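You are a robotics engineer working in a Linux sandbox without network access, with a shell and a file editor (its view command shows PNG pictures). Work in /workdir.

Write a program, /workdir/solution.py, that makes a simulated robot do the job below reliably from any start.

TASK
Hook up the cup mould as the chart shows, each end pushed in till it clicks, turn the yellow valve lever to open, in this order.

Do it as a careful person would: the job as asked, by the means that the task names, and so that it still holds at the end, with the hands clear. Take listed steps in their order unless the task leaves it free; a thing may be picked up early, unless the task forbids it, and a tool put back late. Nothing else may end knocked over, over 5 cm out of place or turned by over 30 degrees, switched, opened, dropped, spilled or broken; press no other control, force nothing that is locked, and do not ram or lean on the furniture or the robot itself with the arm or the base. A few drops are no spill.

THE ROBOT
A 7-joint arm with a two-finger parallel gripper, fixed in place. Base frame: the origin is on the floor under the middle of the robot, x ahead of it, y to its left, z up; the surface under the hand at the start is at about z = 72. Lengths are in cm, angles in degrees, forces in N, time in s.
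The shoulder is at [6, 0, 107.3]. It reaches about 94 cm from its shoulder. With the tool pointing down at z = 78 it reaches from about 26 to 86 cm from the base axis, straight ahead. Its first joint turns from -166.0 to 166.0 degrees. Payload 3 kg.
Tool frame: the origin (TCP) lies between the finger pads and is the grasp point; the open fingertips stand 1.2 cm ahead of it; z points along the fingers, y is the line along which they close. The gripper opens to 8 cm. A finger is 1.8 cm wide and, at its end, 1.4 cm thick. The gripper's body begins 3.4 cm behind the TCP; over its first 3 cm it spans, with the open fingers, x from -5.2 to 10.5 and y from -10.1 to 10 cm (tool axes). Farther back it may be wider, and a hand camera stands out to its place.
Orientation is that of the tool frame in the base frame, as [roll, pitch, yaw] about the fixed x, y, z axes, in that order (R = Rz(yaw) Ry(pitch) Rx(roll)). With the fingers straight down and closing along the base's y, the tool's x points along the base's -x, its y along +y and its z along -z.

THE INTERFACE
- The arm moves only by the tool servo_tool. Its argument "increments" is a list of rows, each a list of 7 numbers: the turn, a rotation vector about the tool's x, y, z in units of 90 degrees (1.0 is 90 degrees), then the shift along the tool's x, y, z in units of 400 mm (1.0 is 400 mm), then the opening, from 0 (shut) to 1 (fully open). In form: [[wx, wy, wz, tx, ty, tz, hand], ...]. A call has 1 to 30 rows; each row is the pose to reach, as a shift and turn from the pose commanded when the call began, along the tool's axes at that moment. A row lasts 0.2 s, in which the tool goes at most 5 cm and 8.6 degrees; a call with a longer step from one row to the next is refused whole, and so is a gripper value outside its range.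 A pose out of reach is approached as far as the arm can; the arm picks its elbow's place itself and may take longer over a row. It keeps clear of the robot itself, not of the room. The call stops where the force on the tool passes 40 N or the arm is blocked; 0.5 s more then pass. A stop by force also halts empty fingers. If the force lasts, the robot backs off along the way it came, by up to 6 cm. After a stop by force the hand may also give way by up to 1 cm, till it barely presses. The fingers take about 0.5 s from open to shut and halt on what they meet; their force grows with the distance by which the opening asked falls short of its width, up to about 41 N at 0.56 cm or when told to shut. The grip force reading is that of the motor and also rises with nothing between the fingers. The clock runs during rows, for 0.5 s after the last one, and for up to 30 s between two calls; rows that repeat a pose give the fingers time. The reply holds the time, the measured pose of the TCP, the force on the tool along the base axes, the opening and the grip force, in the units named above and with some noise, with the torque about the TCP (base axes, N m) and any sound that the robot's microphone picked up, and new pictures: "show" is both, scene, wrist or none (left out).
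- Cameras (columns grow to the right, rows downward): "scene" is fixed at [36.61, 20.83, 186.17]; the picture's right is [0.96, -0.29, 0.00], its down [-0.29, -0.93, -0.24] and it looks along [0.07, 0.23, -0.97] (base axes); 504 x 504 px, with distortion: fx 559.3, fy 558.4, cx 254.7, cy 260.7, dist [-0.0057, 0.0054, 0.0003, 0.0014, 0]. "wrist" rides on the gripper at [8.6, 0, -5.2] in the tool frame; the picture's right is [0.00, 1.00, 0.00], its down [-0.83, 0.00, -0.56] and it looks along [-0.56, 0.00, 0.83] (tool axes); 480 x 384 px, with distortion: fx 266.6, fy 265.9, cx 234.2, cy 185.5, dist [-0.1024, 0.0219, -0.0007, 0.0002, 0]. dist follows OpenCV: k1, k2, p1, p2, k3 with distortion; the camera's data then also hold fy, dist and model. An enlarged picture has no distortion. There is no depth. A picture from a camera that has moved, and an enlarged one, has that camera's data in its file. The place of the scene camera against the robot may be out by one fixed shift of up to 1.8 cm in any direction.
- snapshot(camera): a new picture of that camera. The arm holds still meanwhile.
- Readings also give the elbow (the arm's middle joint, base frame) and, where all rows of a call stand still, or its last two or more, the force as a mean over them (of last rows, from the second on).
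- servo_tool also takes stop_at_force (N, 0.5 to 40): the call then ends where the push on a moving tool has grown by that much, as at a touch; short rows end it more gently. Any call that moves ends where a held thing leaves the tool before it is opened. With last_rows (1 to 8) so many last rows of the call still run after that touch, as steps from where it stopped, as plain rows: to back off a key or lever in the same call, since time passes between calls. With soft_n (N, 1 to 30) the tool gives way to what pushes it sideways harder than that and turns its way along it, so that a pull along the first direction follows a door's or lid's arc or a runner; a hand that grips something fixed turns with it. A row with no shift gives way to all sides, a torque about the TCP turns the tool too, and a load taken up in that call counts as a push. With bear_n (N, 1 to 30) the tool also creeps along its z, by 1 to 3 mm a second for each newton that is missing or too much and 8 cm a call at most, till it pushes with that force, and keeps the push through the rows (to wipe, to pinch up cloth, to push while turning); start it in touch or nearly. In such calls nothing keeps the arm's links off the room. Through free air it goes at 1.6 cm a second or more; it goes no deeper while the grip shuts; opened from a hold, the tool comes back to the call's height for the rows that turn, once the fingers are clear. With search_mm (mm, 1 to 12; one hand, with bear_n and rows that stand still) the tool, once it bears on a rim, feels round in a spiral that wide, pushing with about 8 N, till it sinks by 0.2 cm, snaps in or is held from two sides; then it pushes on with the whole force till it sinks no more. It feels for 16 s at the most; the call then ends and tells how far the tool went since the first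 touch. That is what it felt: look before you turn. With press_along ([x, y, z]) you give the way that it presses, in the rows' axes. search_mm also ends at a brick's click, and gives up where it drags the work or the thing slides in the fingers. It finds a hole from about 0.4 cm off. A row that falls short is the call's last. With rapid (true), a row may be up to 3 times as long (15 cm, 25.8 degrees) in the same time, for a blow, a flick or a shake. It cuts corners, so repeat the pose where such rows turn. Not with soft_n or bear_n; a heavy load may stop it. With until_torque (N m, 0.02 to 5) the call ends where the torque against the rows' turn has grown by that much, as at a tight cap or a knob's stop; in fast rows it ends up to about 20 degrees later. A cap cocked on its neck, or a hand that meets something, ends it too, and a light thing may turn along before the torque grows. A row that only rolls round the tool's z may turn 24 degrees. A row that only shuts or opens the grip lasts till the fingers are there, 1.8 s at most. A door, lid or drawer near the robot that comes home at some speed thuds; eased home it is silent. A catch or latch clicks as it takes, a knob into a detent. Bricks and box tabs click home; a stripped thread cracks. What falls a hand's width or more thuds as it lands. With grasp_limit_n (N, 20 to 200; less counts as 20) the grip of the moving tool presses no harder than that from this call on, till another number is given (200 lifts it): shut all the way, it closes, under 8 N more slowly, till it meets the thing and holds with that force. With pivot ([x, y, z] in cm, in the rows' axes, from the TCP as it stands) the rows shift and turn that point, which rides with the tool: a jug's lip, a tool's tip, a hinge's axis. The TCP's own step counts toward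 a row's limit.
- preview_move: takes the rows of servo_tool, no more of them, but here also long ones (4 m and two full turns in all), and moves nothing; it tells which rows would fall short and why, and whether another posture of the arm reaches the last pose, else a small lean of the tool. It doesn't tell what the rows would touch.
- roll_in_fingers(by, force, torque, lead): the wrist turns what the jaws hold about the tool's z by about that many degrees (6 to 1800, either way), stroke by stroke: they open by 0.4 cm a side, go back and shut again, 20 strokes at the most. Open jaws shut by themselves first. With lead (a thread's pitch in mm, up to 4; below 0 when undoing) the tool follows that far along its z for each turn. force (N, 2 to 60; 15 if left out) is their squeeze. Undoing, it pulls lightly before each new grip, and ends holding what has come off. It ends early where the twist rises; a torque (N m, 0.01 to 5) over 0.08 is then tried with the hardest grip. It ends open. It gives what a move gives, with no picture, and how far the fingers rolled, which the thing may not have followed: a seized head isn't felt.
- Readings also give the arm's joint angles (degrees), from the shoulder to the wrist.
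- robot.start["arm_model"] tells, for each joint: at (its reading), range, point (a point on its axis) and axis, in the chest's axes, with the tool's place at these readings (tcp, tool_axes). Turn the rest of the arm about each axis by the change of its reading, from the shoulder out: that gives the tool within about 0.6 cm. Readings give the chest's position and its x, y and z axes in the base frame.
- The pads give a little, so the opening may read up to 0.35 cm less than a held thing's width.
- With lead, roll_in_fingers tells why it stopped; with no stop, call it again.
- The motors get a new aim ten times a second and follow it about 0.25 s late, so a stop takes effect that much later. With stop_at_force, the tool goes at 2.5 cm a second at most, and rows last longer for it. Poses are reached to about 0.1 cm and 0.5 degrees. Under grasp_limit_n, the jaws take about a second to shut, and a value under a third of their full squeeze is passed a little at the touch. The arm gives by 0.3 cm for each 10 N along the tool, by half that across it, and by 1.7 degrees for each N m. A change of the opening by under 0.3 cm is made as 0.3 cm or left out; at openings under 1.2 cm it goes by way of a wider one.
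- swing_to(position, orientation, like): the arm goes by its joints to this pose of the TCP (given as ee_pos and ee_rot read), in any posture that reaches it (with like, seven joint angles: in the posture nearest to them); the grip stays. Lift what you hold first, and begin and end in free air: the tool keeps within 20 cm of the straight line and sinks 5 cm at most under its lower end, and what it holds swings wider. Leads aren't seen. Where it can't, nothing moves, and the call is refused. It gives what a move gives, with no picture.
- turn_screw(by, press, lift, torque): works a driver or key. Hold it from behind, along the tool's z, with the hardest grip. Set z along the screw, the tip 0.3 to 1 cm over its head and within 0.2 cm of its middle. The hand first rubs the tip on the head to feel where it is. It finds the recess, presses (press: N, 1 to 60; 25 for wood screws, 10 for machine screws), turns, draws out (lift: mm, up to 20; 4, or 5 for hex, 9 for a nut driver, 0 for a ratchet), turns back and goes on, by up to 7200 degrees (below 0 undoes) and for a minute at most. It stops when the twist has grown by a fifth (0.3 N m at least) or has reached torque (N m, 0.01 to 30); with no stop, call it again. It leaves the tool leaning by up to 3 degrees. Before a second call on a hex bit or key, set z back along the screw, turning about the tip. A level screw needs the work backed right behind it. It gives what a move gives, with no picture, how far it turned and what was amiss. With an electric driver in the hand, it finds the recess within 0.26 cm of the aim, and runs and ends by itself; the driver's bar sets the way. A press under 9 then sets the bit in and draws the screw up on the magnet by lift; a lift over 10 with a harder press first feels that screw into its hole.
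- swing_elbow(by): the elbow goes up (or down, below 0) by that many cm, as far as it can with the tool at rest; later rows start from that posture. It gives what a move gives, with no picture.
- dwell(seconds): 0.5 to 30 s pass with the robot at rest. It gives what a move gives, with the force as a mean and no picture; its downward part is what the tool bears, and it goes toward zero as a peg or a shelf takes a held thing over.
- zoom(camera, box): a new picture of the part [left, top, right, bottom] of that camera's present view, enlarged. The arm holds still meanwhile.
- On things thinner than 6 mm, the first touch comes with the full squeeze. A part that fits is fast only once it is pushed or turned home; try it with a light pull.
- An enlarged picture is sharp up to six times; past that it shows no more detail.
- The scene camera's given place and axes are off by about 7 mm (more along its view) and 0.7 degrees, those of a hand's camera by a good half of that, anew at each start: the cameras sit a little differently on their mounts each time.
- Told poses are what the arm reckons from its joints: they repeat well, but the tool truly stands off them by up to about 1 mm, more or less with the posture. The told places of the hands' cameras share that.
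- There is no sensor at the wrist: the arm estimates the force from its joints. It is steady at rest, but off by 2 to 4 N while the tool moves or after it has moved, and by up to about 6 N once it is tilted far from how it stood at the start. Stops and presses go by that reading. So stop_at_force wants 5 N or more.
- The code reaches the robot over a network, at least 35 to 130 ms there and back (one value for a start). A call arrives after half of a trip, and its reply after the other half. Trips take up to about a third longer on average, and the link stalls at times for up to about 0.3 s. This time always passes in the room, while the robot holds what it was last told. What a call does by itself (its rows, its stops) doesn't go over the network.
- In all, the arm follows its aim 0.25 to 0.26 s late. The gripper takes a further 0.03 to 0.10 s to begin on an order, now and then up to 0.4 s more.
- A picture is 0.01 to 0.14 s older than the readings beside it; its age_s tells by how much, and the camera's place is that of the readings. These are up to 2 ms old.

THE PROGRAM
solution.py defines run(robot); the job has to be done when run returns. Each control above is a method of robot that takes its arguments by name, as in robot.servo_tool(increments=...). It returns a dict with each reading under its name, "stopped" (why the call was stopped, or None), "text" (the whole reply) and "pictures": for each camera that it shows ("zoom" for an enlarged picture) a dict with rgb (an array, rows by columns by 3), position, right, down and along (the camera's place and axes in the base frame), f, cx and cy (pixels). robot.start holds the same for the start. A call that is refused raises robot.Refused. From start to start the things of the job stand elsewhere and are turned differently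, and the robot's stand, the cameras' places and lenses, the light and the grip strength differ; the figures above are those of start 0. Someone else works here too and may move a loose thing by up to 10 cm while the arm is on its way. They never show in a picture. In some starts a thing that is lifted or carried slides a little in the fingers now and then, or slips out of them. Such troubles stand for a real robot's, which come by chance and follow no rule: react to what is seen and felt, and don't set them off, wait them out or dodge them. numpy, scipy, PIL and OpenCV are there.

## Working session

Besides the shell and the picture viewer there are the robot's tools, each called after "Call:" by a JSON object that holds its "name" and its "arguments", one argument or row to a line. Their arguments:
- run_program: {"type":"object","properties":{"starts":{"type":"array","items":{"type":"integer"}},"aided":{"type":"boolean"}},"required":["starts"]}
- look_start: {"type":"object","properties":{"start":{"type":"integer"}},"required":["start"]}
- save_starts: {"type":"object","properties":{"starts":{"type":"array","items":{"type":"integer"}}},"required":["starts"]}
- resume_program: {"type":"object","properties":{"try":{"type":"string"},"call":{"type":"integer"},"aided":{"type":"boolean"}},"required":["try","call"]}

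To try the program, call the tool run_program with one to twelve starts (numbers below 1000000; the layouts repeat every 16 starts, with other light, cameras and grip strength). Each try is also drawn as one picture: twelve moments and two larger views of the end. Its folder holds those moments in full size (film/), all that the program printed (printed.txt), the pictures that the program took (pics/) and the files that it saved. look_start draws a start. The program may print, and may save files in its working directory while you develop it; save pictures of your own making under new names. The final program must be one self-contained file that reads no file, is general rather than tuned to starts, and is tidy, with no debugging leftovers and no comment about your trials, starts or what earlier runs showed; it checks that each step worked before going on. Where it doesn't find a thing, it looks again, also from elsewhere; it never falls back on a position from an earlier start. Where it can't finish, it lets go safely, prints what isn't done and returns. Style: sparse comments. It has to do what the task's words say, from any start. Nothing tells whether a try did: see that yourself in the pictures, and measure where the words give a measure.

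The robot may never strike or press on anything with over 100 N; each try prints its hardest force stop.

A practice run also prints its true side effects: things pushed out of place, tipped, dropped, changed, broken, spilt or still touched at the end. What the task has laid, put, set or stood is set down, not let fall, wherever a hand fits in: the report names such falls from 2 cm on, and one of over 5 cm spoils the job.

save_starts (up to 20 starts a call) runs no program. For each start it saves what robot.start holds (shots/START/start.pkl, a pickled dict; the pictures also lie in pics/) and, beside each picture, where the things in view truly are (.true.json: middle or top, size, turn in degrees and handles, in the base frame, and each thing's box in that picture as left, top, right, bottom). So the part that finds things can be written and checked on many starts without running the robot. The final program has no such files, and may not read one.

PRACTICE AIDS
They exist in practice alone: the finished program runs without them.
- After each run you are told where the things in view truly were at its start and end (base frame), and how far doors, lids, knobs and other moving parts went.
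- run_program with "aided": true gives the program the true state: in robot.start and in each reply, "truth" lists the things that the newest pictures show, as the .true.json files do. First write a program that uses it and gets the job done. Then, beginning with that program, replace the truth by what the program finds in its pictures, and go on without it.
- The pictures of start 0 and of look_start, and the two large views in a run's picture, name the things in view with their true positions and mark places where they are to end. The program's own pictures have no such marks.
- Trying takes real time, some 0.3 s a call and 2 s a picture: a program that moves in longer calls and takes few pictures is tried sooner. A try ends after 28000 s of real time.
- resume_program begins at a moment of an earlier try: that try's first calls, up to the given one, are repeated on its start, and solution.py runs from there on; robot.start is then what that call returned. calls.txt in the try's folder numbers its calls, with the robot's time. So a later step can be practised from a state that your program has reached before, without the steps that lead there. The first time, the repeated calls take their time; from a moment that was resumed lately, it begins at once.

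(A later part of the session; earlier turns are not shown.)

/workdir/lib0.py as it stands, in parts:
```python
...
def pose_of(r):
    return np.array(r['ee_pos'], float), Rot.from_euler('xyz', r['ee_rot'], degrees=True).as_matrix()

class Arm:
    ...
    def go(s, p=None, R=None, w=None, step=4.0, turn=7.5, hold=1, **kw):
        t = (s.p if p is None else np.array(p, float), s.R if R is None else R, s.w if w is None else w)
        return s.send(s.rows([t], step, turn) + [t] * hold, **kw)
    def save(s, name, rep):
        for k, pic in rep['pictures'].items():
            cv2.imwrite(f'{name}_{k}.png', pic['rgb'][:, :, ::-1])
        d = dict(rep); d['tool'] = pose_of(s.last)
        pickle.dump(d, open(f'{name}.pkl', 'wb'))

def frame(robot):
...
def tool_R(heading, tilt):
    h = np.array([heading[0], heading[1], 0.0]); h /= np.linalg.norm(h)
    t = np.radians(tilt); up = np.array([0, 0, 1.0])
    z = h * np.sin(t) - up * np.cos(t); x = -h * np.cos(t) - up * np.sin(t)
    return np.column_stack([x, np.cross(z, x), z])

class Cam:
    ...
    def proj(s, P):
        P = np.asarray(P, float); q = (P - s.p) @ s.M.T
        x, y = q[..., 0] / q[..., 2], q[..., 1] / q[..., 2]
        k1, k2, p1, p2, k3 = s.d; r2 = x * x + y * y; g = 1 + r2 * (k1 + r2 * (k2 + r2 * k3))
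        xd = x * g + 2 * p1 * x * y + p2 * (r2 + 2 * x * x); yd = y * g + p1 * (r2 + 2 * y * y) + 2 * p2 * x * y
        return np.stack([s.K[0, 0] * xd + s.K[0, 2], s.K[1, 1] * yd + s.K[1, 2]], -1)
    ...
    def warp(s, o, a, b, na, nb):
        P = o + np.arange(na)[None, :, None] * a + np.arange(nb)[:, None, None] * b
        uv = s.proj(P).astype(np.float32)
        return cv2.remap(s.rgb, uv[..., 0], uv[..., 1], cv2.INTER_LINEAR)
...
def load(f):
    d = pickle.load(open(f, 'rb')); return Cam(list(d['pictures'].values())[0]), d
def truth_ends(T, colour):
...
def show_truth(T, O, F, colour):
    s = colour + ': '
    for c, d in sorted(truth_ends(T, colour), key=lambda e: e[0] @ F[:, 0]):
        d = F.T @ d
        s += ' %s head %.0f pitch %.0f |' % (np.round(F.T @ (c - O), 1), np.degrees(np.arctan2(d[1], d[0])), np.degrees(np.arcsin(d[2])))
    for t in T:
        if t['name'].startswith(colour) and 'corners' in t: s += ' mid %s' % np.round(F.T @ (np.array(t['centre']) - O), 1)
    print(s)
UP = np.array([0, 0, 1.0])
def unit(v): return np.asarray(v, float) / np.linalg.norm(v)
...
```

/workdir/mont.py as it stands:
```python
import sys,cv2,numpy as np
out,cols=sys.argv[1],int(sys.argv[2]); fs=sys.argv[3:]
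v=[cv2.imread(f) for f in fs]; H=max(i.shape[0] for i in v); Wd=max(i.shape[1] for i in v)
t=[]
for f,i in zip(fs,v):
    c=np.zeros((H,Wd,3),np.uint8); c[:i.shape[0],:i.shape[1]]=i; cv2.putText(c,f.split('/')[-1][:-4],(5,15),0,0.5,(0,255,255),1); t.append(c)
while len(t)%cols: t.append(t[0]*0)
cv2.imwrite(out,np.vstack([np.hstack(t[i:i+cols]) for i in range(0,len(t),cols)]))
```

```bash
cd /workdir && ls runs runs/010_start0 runs/010_start0/pics && cat runs/010_start0/printed.txt | head -50; cat shots/0/pics/*scene*.true.json | head -c 5000
```

```text
runs:
002_start1
003_start0
004_start11
005_start11
006_start11
007_start12
008_start11
009_start2
010_start0
010_start1
010_start2
010_start3
010_start4
010_start5
010_start6
010_start7

runs/010_start0:
c0.pkl
c0_wrist.png
c1.pkl
c1_wrist.png
c2.pkl
c2_wrist.png
c3.pkl
c3_wrist.png
c4.pkl
c4_wrist.png
c5.pkl
c5_wrist.png
calls.txt
chart.pkl
chart_wrist.png
film
film.png
frame.pkl
pics
printed.txt
s0.pkl
s0_wrist.png
s1.pkl
s1_wrist.png
s2.pkl
s2_wrist.png
solution.py

runs/010_start0/pics:
000_scene.json
000_scene.png
000_wrist.json
000_wrist.png
002_wrist.json
002_wrist.png
004_wrist.json
004_wrist.png
007_wrist.json
007_wrist.png
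009_wrist.json
009_wrist.png
011_wrist.json
011_wrist.png
014_wrist.json
014_wrist.png
016_wrist.json
016_wrist.png
019_wrist.json
019_wrist.png
021_wrist.json
021_wrist.png
024_wrist.json
024_wrist.png
{"time_s": 0.0, "things": [{"name": "red hose", "centre": [33.3, 64.4, 72.5], "corners": [[43.3, 53.9, 72.8], [23.3, 74.9, 72.8], [23.3, 74.9, 72.8], [43.3, 53.9, 72.8]], "top_z": 72.9, "box": [119, 160, 236, 225]}, {"name": "red coupling", "centre": [21.8, 76.6, 72.8], "size": [1.7, 1.7, 5.0], "yaw": 106.0, "tilt": 90, "foot_top_z": [72.0, 73.7], "box": [100, 150, 121, 163]}, {"name": "red coupling", "centre": [44.9, 52.2, 72.8], "size": [1.7, 1.7, 5.0], "yaw": -42.0, "tilt": 90, "foot_top_z": [72.0, 73.7], "box": [234, 222, 256, 236]}, {"name": "blue hose", "centre": [22.8, 53.6, 72.5], "corners": [[33.8, 45.0, 72.8], [11.9, 62.4, 72.8], [11.9, 62.4, 72.8], [33.8, 45.0, 72.8]], "top_z": 72.9, "box": [80, 228, 182, 270]}, {"name": "blue coupling", "centre": [10.1, 63.8, 72.8], "size": [1.7, 1.7, 5.0], "yaw": -150.0, "tilt": 90, "foot_top_z": [72.0, 73.7], "box": [59, 219, 82, 232]}, {"name": "blue coupling", "centre": [35.6, 43.5, 72.8], "size": [1.7, 1.7, 5.0], "yaw": -84.0, "tilt": 90, "foot_top_z": [72.0, 73.7]}, {"name": "black hose", "centre": [43.3, 49.8, 72.6], "corners": [[51.8, 42.8, 72.8], [34.9, 56.8, 72.8], [34.9, 56.8, 72.8], [51.8, 42.8, 72.8]], "top_z": 72.9, "box": [193, 221, 290, 263]}, {"name": "black coupling", "centre": [33.1, 58.3, 72.8], "size": [1.7, 1.7, 5.0], "yaw": -39.0, "tilt": 90, "foot_top_z": [72.0, 73.7], "box": [172, 213, 194, 225]}, {"name": "black coupling", "centre": [53.5, 41.3, 72.8], "size": [1.7, 1.7, 5.0], "yaw": 140.0, "tilt": 90, "foot_top_z": [72.0, 73.7], "box": [288, 259, 312, 272]}, {"name": "green lead", "centre": [57.0, 28.8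, 72.5], "corners": [[49.2, 37.9, 72.8], [49.2, 37.9, 72.8], [64.9, 19.7, 72.8], [64.9, 19.7, 72.8]], "top_z": 72.9, "box": [285, 287, 388, 351]}, {"name": "green plug", "centre": [47.7, 39.6, 72.8], "size": [1.7, 1.7, 4.9], "yaw": 30.0, "tilt": 90, "foot_top_z": [72.0, 73.7], "box": [275, 277, 287, 290]}, {"name": "green plug", "centre": [66.3, 18.0, 72.8], "size": [1.7, 1.7, 4.9], "yaw": 49.0, "tilt": 90, "foot_top_z": [72.0, 73.7], "box": [385, 348, 409, 364]}, {"name": "orange lead", "centre": [57.6, 20.0, 72.4], "corners": [[47.7, 31.3, 72.8], [47.7, 31.3, 72.8], [67.5, 8.7, 72.8], [67.5, 8.7, 72.8]], "top_z": 72.9, "box": [289, 320, 419, 401]}, {"name": "orange plug", "centre": [46.2, 33.1, 72.8], "size": [1.7, 1.7, 5.0], "yaw": 38.0, "tilt": 90, "foot_top_z": [72.0, 73.7], "box": [275, 308, 290, 323]}, {"name": "orange plug", "centre": [69.0, 7.0, 72.8], "size": [1.7, 1.7, 5.0], "yaw": 47.0, "tilt": 90, "foot_top_z": [72.0, 73.7], "box": [418, 398, 442, 415]}, {"name": "yellow valve lever", "centre": [37.3, 68.9, 82.1], "handles": [[38.4, 67.8, 82.2]], "moves": "turns", "axis": [0.0, 0.0, 1.0], "pivot": [35.8, 70.4, 81.0], "now": 0.0, "shut_open": [0.0, 90.0], "box": [171, 141, 199, 160]}]}
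```

```bash
cd /workdir && python mont.py tmp/m.png 3 runs/010_start0/{chart,c0,c1,c2,c3,c4,c5,s0,s1,s2}_wrist.png runs/010_start0/pics/000_scene.png runs/010_start0/pics/000_wrist.png
```

```text
(no output)
```

View /workdir/tmp/m.png

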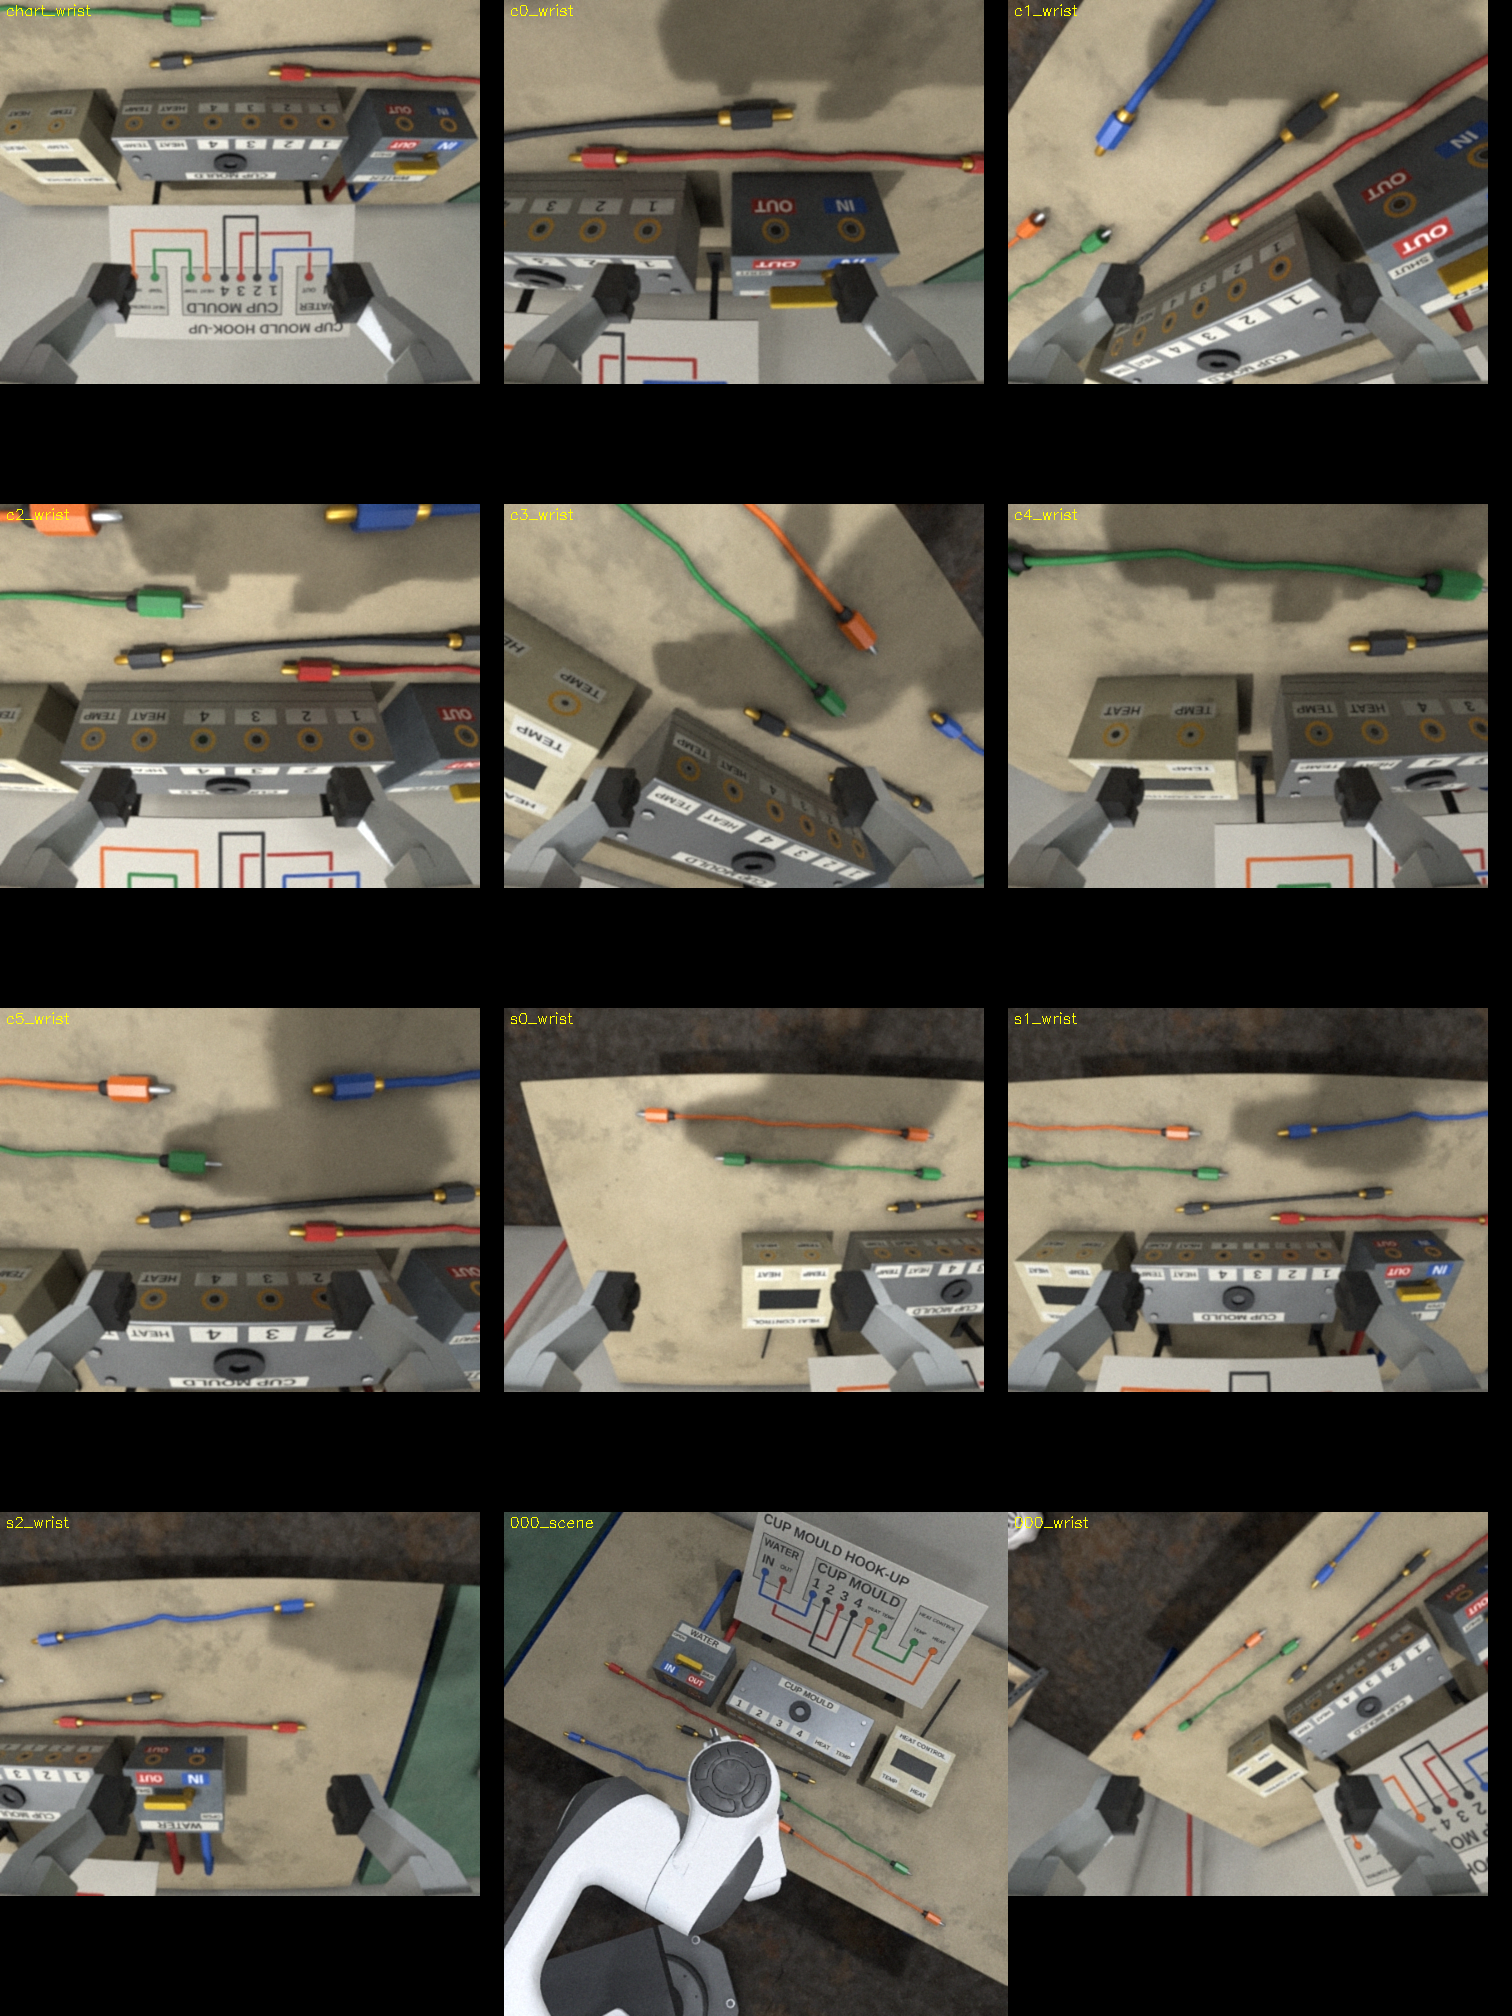

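```bash
cd /workdir && python mont.py tmp/m.png 4 $(for i in 1 2 3 4 5 6 7; do echo runs/010_start$i/c2_wrist.png runs/010_start$i/s1_wrist.png; done)
```

```text
(no output)
```

View /workdir/tmp/m.png

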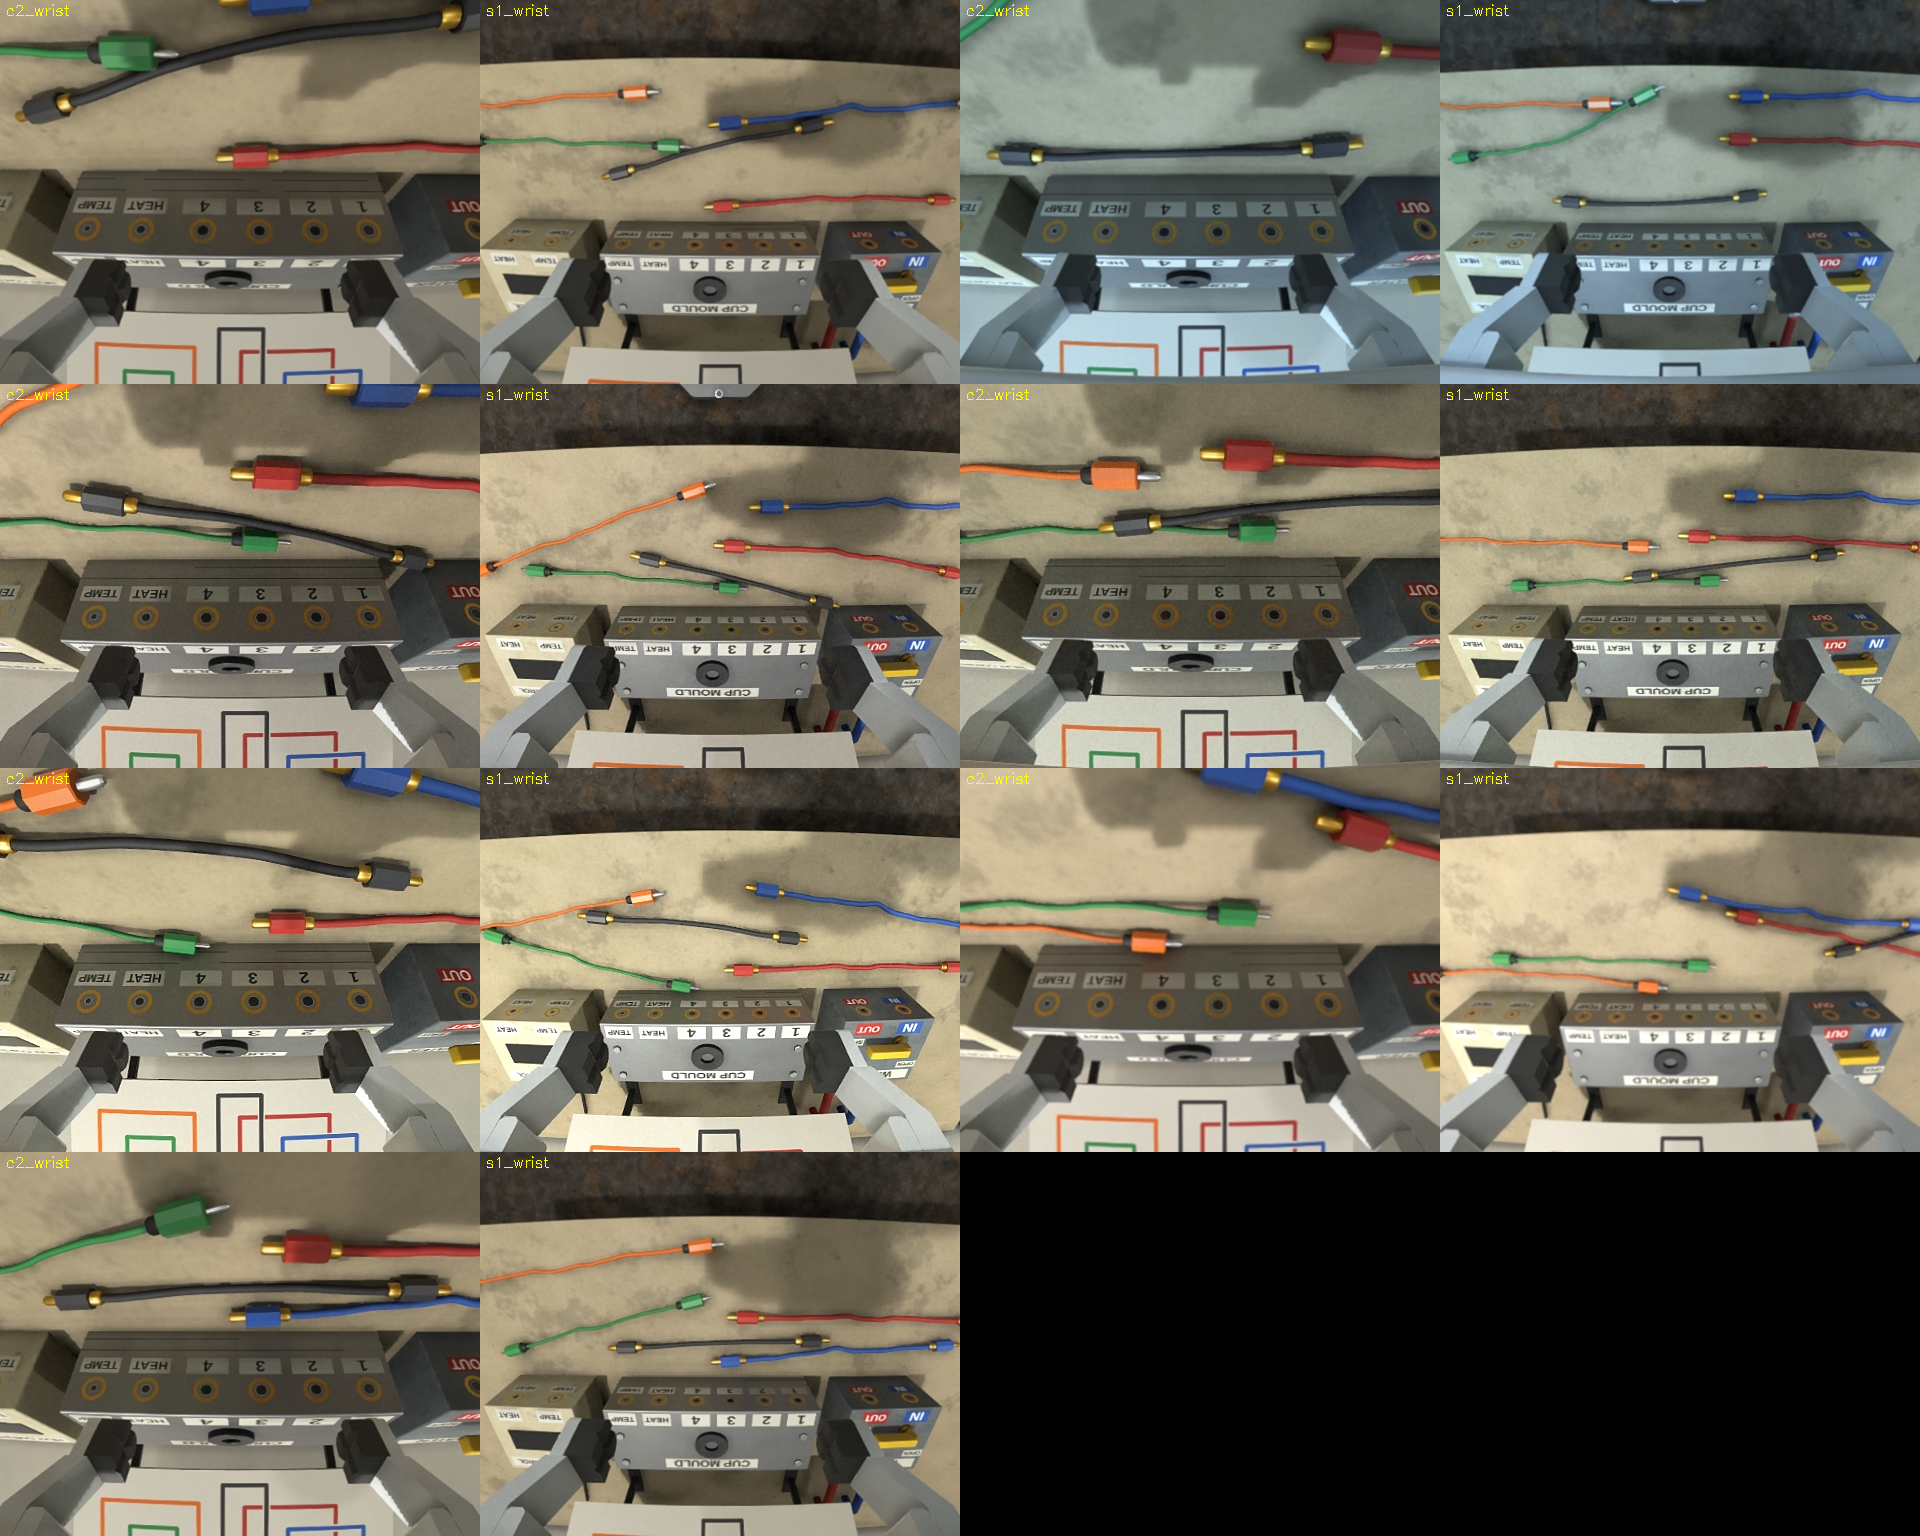

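```bash
cd /workdir && cat > tmp/lay.py <<'E'
import sys,json,glob; sys.path.insert(0,'/workdir')
from lib0 import *
COL=dict(red=(40,40,220),blue=(220,80,30),black=(30,30,30),green=(50,160,40),orange=(20,130,250))
def truth(i):
    T={}
    for f in sorted(glob.glob(f'/workdir/shots/{i}/pics/*.true.json')):
        for t in json.load(open(f))['things']: T[(t['name'],tuple(t['centre']))]=t
    return list(T.values())
def fr(T):
    class R: start={'truth':T}
    return frame(R)
if __name__=='__main__':
    ims=[]; S=6
    for i in range(16):
        T=truth(i); O,F=fr(T)
        im=np.full((34*S,124*S,3),235,np.uint8)
        px=lambda q:(int((q[0]+36)*S),int((4-q[1])*S))
        for a,b in ((-4.3,8.3),(12.6,40.4),(44.6,57.4)): cv2.rectangle(im,px((a,-3.4)),px((b,4)),(150,150,150),-1)
        for u in (-1,5,15,19.5,24,28.5,33.5,38,48,54): cv2.circle(im,px((u,-2.5)),3,(0,140,255),-1)
        cv2.line(im,px((-33,-26.5)),px((85,-26.5)),(0,0,0),1); cv2.line(im,px((-33,-14.5)),px((85,-14.5)),(200,200,200),1)
        for c,k in COL.items():
            try: E=truth_ends(T,c)
            except Exception: continue
            L=[t for t in T if t['name'].startswith(c) and 'corners' in t][0]
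            P=[(F.T@(e-O),F.T@d) for e,d in E]
            for p,d in P:
                cv2.line(im,px(p-1.2*d),px(p+.6*d),k,10); cv2.line(im,px(p),px(p+2.5*d),k,3)
                if p[2]>1.0: cv2.putText(im,'%.1f'%p[2],px(p+[0,1.2,0]),0,.4,k,1)
            if len(P)==2: cv2.line(im,px(P[0][0]-2.5*P[0][1]),px(P[1][0]-2.5*P[1][1]),k,4)
        b=F.T@(np.array([6,0,72])-O)
        lv=[t for t in T if 'lever' in t['name']][0]
        cv2.putText(im,'%d base %.0f %.0f z%.1f'%(i,b[0],b[1],lv['pivot'][2]),(5,15),0,.5,(0,0,0),1); ims.append(im)
    cv2.imwrite('/workdir/tmp/m.png',np.vstack([np.hstack(ims[i:i+2]) for i in range(0,16,2)]))
E
python tmp/lay.py
```

```text
(no output)
```

View /workdir/tmp/m.png

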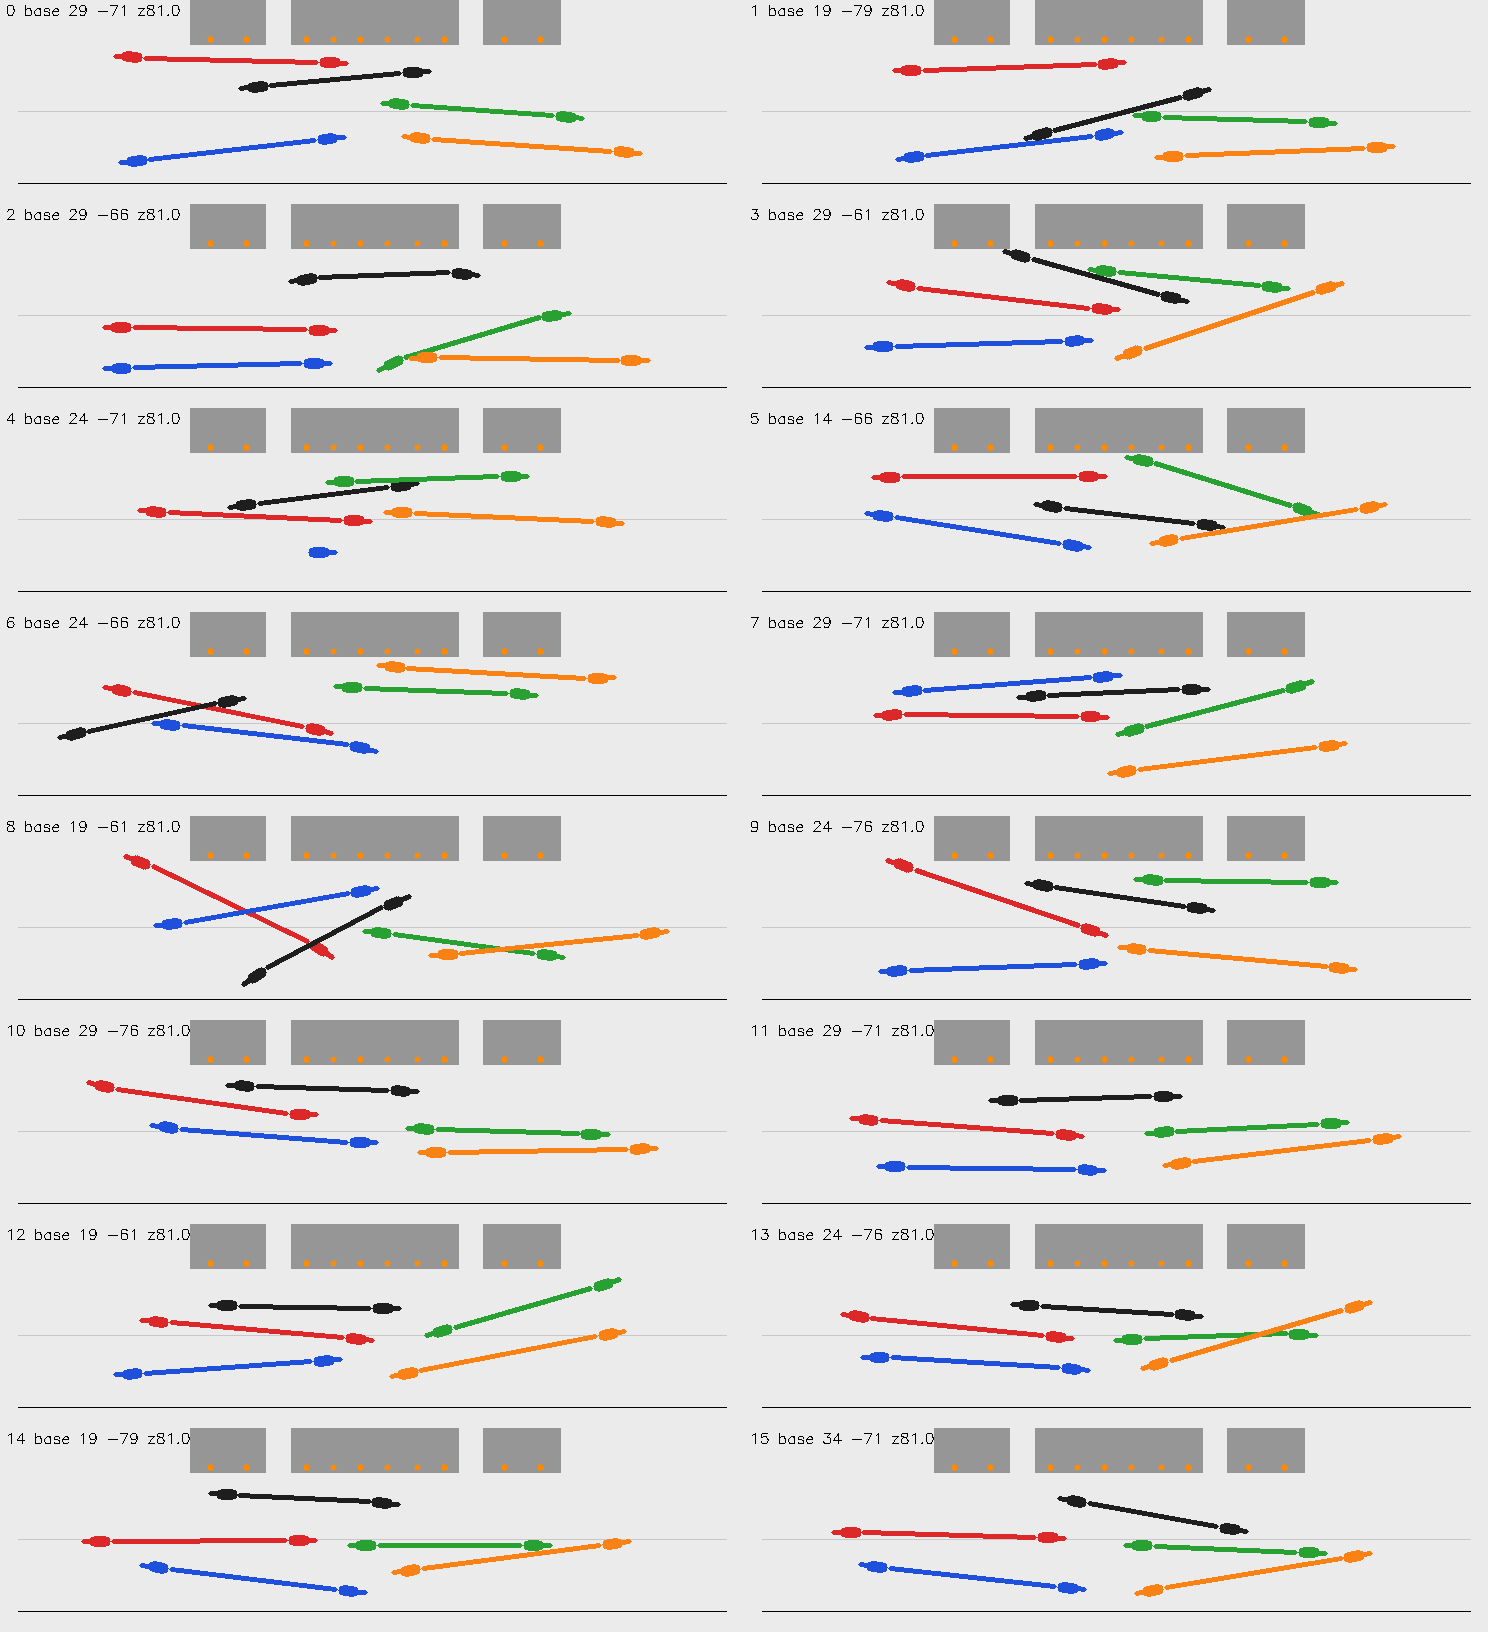

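```bash
cd /workdir && cat > solution.py <<'E'
import sys
sys.path.insert(0, '/workdir')
from lib0 import *
def run(robot):
    a = Arm(robot)
    O, F = frame(robot)
    W = lambda *q: O + F @ np.array(q, float)
    T = robot.start['truth']
    out = []
    for col, k in (('black', 1), ('green', 0), ('orange', 0), ('red', 1)):
        c, d = sorted(truth_ends(T, col), key=lambda e: e[0] @ F[:, 0])[k]
        n = unit(np.cross(UP, d)); n *= np.sign(n @ F[:, 1])
        R = tool_R(n, -15)
        cam = c + UP * 13 - n * 4.5
        p = cam - R @ np.array([8.6, 0, -5.2])
        p[2] = max(p[2], 80.5)
        a.go(p + UP * 5, R); a.go(p, R)
        r = robot.snapshot(camera='wrist'); C = Cam(r['pictures']['wrist'])
        x, y = C.proj(c)
        z = robot.zoom(camera='wrist', box=[int(x - 70), int(y - 56), int(x + 70), int(y + 56)])
        C = Cam(z['pictures']['zoom'])
        e = unit(np.cross(d, c - C.p)); s = 0.01
        im = C.warp(c - d * 3.5 - e * 1.5, d * s, e * s, 700, 300).copy()
        for t in range(0, 700, 50): im[:12 if t % 100 else 6, t] = 255
        for t in range(0, 300, 50): im[t, :12] = 255
        out.append(im)
    cv2.imwrite('plugs.png', np.vstack([np.hstack(out[:2]), np.hstack(out[2:])])[:, :, ::-1])
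E
```

```text
(no output)
```

Call:
{"name": "run_program", "arguments": {
  "starts": [11],
  "aided": true
}}

```text
start 11: the program ran to its end; ended at 14 s after 16 calls; force stops 0; side effects: none; picture: runs/011_start11/film.png
truly, at the start (base frame, cm): red hose middle [26.8, 59.8, 72.5]; red coupling middle [15.9, 72.5, 72.8], turned 103.0 degrees; red coupling middle [37.8, 47.0, 72.8], turned -45.0 degrees; blue hose middle [24.8, 52.0, 72.5]; blue coupling middle [13.5, 63.8, 72.8], turned -157.0 degrees; blue coupling middle [36.2, 40.3, 72.8], turned -92.0 degrees; black hose middle [44.2, 49.2, 72.6]; black coupling middle [34.6, 58.4, 72.8], turned -43.0 degrees; black coupling middle [53.8, 40.0, 72.8], turned 136.0 degrees; green lead middle [59.8, 26.6, 72.5]; green plug middle [49.2, 36.2, 72.8], turned 37.0 degrees; green plug middle [70.4, 17.1, 72.8], turned 56.0 degrees; orange lead middle [61.1, 19.9, 72.4]; orange plug middle [47.5, 30.5, 72.8], turned 49.0 degrees; orange plug middle [74.7, 9.2, 72.8], turned 58.0 degrees; yellow valve lever middle [37.3, 68.9, 82.1], turned to 0.0 degrees (shut 0.0, open 90.0)
truly, at the end (base frame, cm): red hose middle [26.8, 59.8, 72.5]; red coupling middle [15.9, 72.5, 72.8], turned 103.0 degrees; red coupling middle [37.8, 47.0, 72.8], turned -45.0 degrees; blue hose middle [24.8, 52.0, 72.5]; blue coupling middle [13.5, 63.8, 72.8], turned -157.0 degrees; blue coupling middle [36.2, 40.3, 72.8], turned -92.0 degrees; black hose middle [44.2, 49.2, 72.6]; black coupling middle [34.6, 58.4, 72.8], turned -43.0 degrees; black coupling middle [53.8, 40.0, 72.8], turned 136.0 degrees; green lead middle [59.8, 26.6, 72.5]; green plug middle [49.2, 36.2, 72.8], turned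 37.0 degrees; green plug middle [70.4, 17.1, 72.8], turned 56.0 degrees; orange lead middle [61.1, 19.9, 72.4]; orange plug middle [47.5, 30.5, 72.8], turned 49.0 degrees; orange plug middle [74.7, 9.2, 72.8], turned 58.0 degrees; yellow valve lever middle [37.3, 68.9, 82.1], turned to 0.0 degrees (shut 0.0, open 90.0)
truly, parts that move: yellow valve lever turns from 0 (shut) to 90 (open) degrees: 0 at the start, 0 to 0 on the way, 0 at the end
```

View /workdir/runs/011_start11/plugs.png

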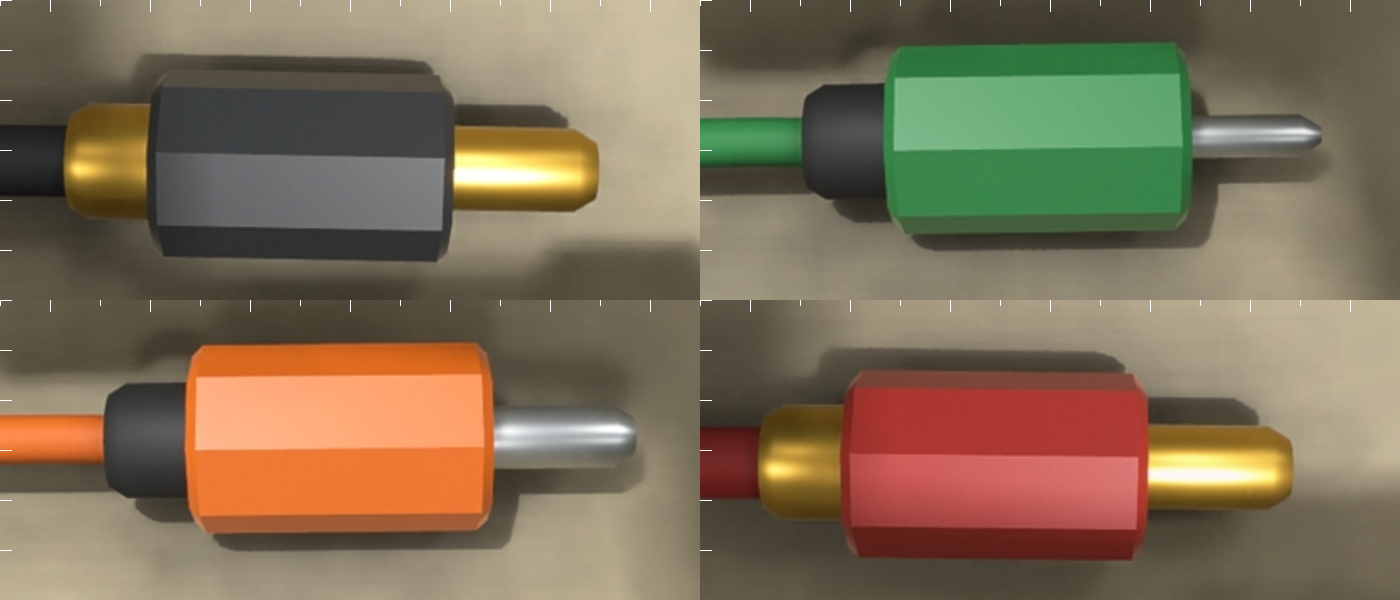

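```bash
cd /workdir && cat > solution.py <<'E'
import sys
sys.path.insert(0, '/workdir')
from lib0 import *
def run(robot):
    a = Arm(robot)
    O, F = frame(robot)
    W = lambda *q: O + F @ np.array(q, float)
    T = robot.start['truth']
    for i, (col, k, depth, op, tilt) in enumerate((('black', 1, 0.62, 4.2, 20), ('black', 1, 0.43, 4.8, 20), ('black', 1, 0.3, 3.8, 20), ('black', 0, 0.5, 3.8, 20), ('green', 0, 0.62, 4.2, 20), ('green', 0, 0.35, 4.8, 20))):
        c, d = sorted(truth_ends(T, col), key=lambda e: e[0] @ F[:, 0])[k]
        d = unit(d * [1, 1, 0]); c[2] = 72.85
        n = unit(np.cross(UP, d)); n *= np.sign(n @ F[:, 1])
        R = tool_R(n, tilt); z = R[:, 2]
        p = c - d * (0.3 if op < 4.5 else 0.65) - z * (depth + 1.2)
        a.go(p + UP * 12, R, op / 8); a.go(p - z * 2, R); r = a.go(p, R, step=0.7, hold=2)
        print(col, depth, op, 'down', r['ft_force'], 'err', R.T @ (pose_of(r)[0] - p))
        r = a.go(w=0, hold=5); print(' shut', r['gripper_width'], r['grip_force'], r['ft_force'])
        r = a.go(p + UP * 8, step=2, hold=2); print(' up', r['gripper_width'], r['grip_force'], r['stopped'])
        r = a.go(p + UP * 12 - n * 2, step=4, hold=2); print(' up', r['gripper_width'], r['grip_force'], r['stopped'])
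        s = robot.snapshot(camera='wrist'); a.save(f'p{i}', s); show_truth(s['truth'], O, F, col)
        a.go(p + UP * 0.1, step=2, hold=2); a.go(w=op / 8, hold=3); a.go(p + UP * 14)
        T = robot.snapshot(camera='scene')['truth'] + []
        T2 = robot.snapshot(camera='wrist')['truth']
        T = list({(t['name'], tuple(t['centre'])): t for t in T2 + T}.values())
        show_truth(T, O, F, col)
E
```

```text
(no output)
```

Call:
{"name": "run_program", "arguments": {
  "starts": [11],
  "aided": true
}}

```text
start 11: the program ran to its end; ended at 98 s after 72 calls; force stops 0; side effects: none; picture: runs/012_start11/film.png
truly, at the start (base frame, cm): red hose middle [26.8, 59.8, 72.5]; red coupling middle [15.9, 72.5, 72.8], turned 103.0 degrees; red coupling middle [37.8, 47.0, 72.8], turned -45.0 degrees; blue hose middle [24.8, 52.0, 72.5]; blue coupling middle [13.5, 63.8, 72.8], turned -157.0 degrees; blue coupling middle [36.2, 40.3, 72.8], turned -92.0 degrees; black hose middle [44.2, 49.2, 72.6]; black coupling middle [34.6, 58.4, 72.8], turned -43.0 degrees; black coupling middle [53.8, 40.0, 72.8], turned 136.0 degrees; green lead middle [59.8, 26.6, 72.5]; green plug middle [49.2, 36.2, 72.8], turned 37.0 degrees; green plug middle [70.4, 17.1, 72.8], turned 56.0 degrees; orange lead middle [61.1, 19.9, 72.4]; orange plug middle [47.5, 30.5, 72.8], turned 49.0 degrees; orange plug middle [74.7, 9.2, 72.8], turned 58.0 degrees; yellow valve lever middle [37.3, 68.9, 82.1], turned to 0.0 degrees (shut 0.0, open 90.0)
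truly, at the end (base frame, cm): red hose middle [26.8, 59.8, 72.5]; red coupling middle [15.9, 72.5, 72.8], turned 103.0 degrees; red coupling middle [37.8, 47.0, 72.8], turned -45.0 degrees; blue hose middle [24.8, 52.0, 72.5]; blue coupling middle [13.5, 63.8, 72.8], turned -157.0 degrees; blue coupling middle [36.2, 40.3, 72.8], turned -92.0 degrees; black hose middle [44.3, 49.6, 72.6]; black coupling middle [34.4, 58.5, 72.8], turned -47.0 degrees; black coupling middle [53.9, 40.5, 72.8], turned 117.0 degrees; green lead middle [59.8, 26.6, 72.5]; green plug middle [49.4, 36.2, 72.8], turned 0.0 degrees; green plug middle [70.2, 16.8, 72.8], turned 92.0 degrees; orange lead middle [61.1, 19.9, 72.4]; orange plug middle [47.5, 30.5, 72.8], turned 49.0 degrees; orange plug middle [74.7, 9.2, 72.8], turned 58.0 degrees; yellow valve lever middle [37.3, 68.9, 82.1], turned to 0.0 degrees (shut 0.0, open 90.0)
truly, parts that move: yellow valve lever turns from 0 (shut) to 90 (open) degrees: 0 at the start, 0 to 0 on the way, 0 at the end
black 0.62 4.2 down [1.9, 2.4, 1.9] err [ 0.02 -0.05 -0.01]
 shut 2.67 39.7 [1.7, 2.6, 1.7]
 up 2.67 40.0 None
 up 2.67 39.9 None
black:  [10.8 -9.8  1.7] head 176 pitch -35 | [ 34.3 -10.7  12.8] head -0 pitch -3 | mid [ 22.  -10.4   8.8]
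black:  [ 7.7 -9.7  0.8] head -178 pitch 0 | [34.3 -8.7  0.8] head -0 pitch 0 | mid [21.1 -9.1  0.6]
black 0.43 4.8 down [0.5, 1.6, -0.6] err [ 0.04 -0.01 -0.  ]
 shut 2.67 40.0 [-0.6, 1.7, 2.5]
 up 2.67 40.2 None
 up 2.67 39.6 None
black:  [10.3 -9.8  1.6] head 178 pitch -36 | [ 33.9 -10.6  12.8] head -0 pitch 3 | mid [ 21.6 -10.3   8.6]
black:  [ 7.4 -9.5  0.8] head -176 pitch 0 | [34.  -8.6  0.8] head -0 pitch 0 | mid [20.7 -8.8  0.6]
black 0.3 3.8 down [0.1, 0.3, 5.8] err [-0.12 -0.03 -0.14]
 shut 2.67 40.1 [-0.1, 0.5, 5.8]
 up 2.67 40.0 None
 up 2.67 40.3 None
black:  [10.4 -9.7  1.6] head 178 pitch -34 | [ 34.1 -10.3  12.6] head 2 pitch 0 | mid [ 21.7 -10.1   8.5]
black:  [ 7.4 -9.5  0.8] head -175 pitch 0 | [34.  -8.1  0.8] head 4 pitch 0 | mid [20.7 -8.7  0.6]
black 0.5 3.8 down [-1.1, 0.5, 1.9] err [-0.06  0.   -0.01]
 shut 2.67 39.9 [-0.7, 0.3, 2.6]
 up 2.67 39.8 None
 up 2.67 39.7 None
black:  [  7.6 -11.5  12.8] head -173 pitch 0 | mid [ 19.9 -10.2   8.6]
black:  [ 7.4 -9.4  0.8] head -176 pitch 0 | [33.9 -8.3  0.8] head 2 pitch 0 | mid [20.7 -8.7  0.6]
green 0.62 4.2 down [0.4, 0.7, 1.2] err [-0.01 -0.05  0.05]
 shut 2.67 39.9 [0.3, 0.7, 1.1]
 up 2.67 40.2 None
 up 2.67 39.6 None
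green:  [ 33.9 -16.6  12.8] head -176 pitch 0 | [ 59.3 -13.7   1.2] head 8 pitch -27 | mid [ 46.8 -15.4   7.9]
green:  [ 33.7 -14.6   0.8] head -176 pitch 0 | [ 62.2 -13.4   0.8] head 2 pitch 0 | mid [ 47.9 -14.    0.5]
green 0.35 4.8 down [-0.3, 2.2, -0.8] err [-0.05  0.    0.1 ]
 shut 3.47 39.9 [-0.4, 2.1, -1.0]
 up 3.47 39.6 None
 up 3.47 39.3 None
green:  [ 33.9 -16.5  12.8] head -174 pitch 0 | [ 59.3 -13.8   1.3] head 8 pitch -27 | mid [ 46.9 -15.3   8. ]
green:  [ 33.8 -14.6   0.8] head -178 pitch 0 | [ 62.2 -13.6   0.8] head 2 pitch 0 | mid [ 47.9 -14.    0.5]
```

```bash
cd /workdir && cat > tmp/top.py <<'E'
import sys; sys.path.insert(0,'/workdir')
from lib0 import *
d='/workdir/runs/010_start5/'
O,F,T=pickle.load(open(d+'frame.pkl','rb'))
s=0.05; out=[]
def grid(im,u0,v1,s):
    im=im.copy()
    for u in range(-10,70,5):
        x=int((u-u0)/s); cv2.line(im,(x,0),(x,8),(255,255,0),1); cv2.putText(im,str(u),(x+2,20),0,.4,(255,255,0),1)
    for v in range(-10,40,2):
        y=int((v1-v)/s); cv2.line(im,(0,y),(8,y),(255,255,0),1); cv2.putText(im,str(v),(10,y+4),0,.4,(255,255,0),1)
    return im
for n in ('chart','s2','s0'):
    C,_=load(d+n+'.pkl')
    out.append(grid(C.warp(O+F@[-8,10,8],F[:,0]*s,-F[:,1]*s,1400,320),-8,10,s))
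C,_=load(d+'c2.pkl'); out.append(grid(C.warp(O+F@[-8,-3.4,9],F[:,0]*s,-F[:,2]*s,1400,180),-8,9,s))
cv2.imwrite('/workdir/tmp/m.png',np.vstack(out)[:,:,::-1])
E
python tmp/top.py
```

```text
(no output)
```

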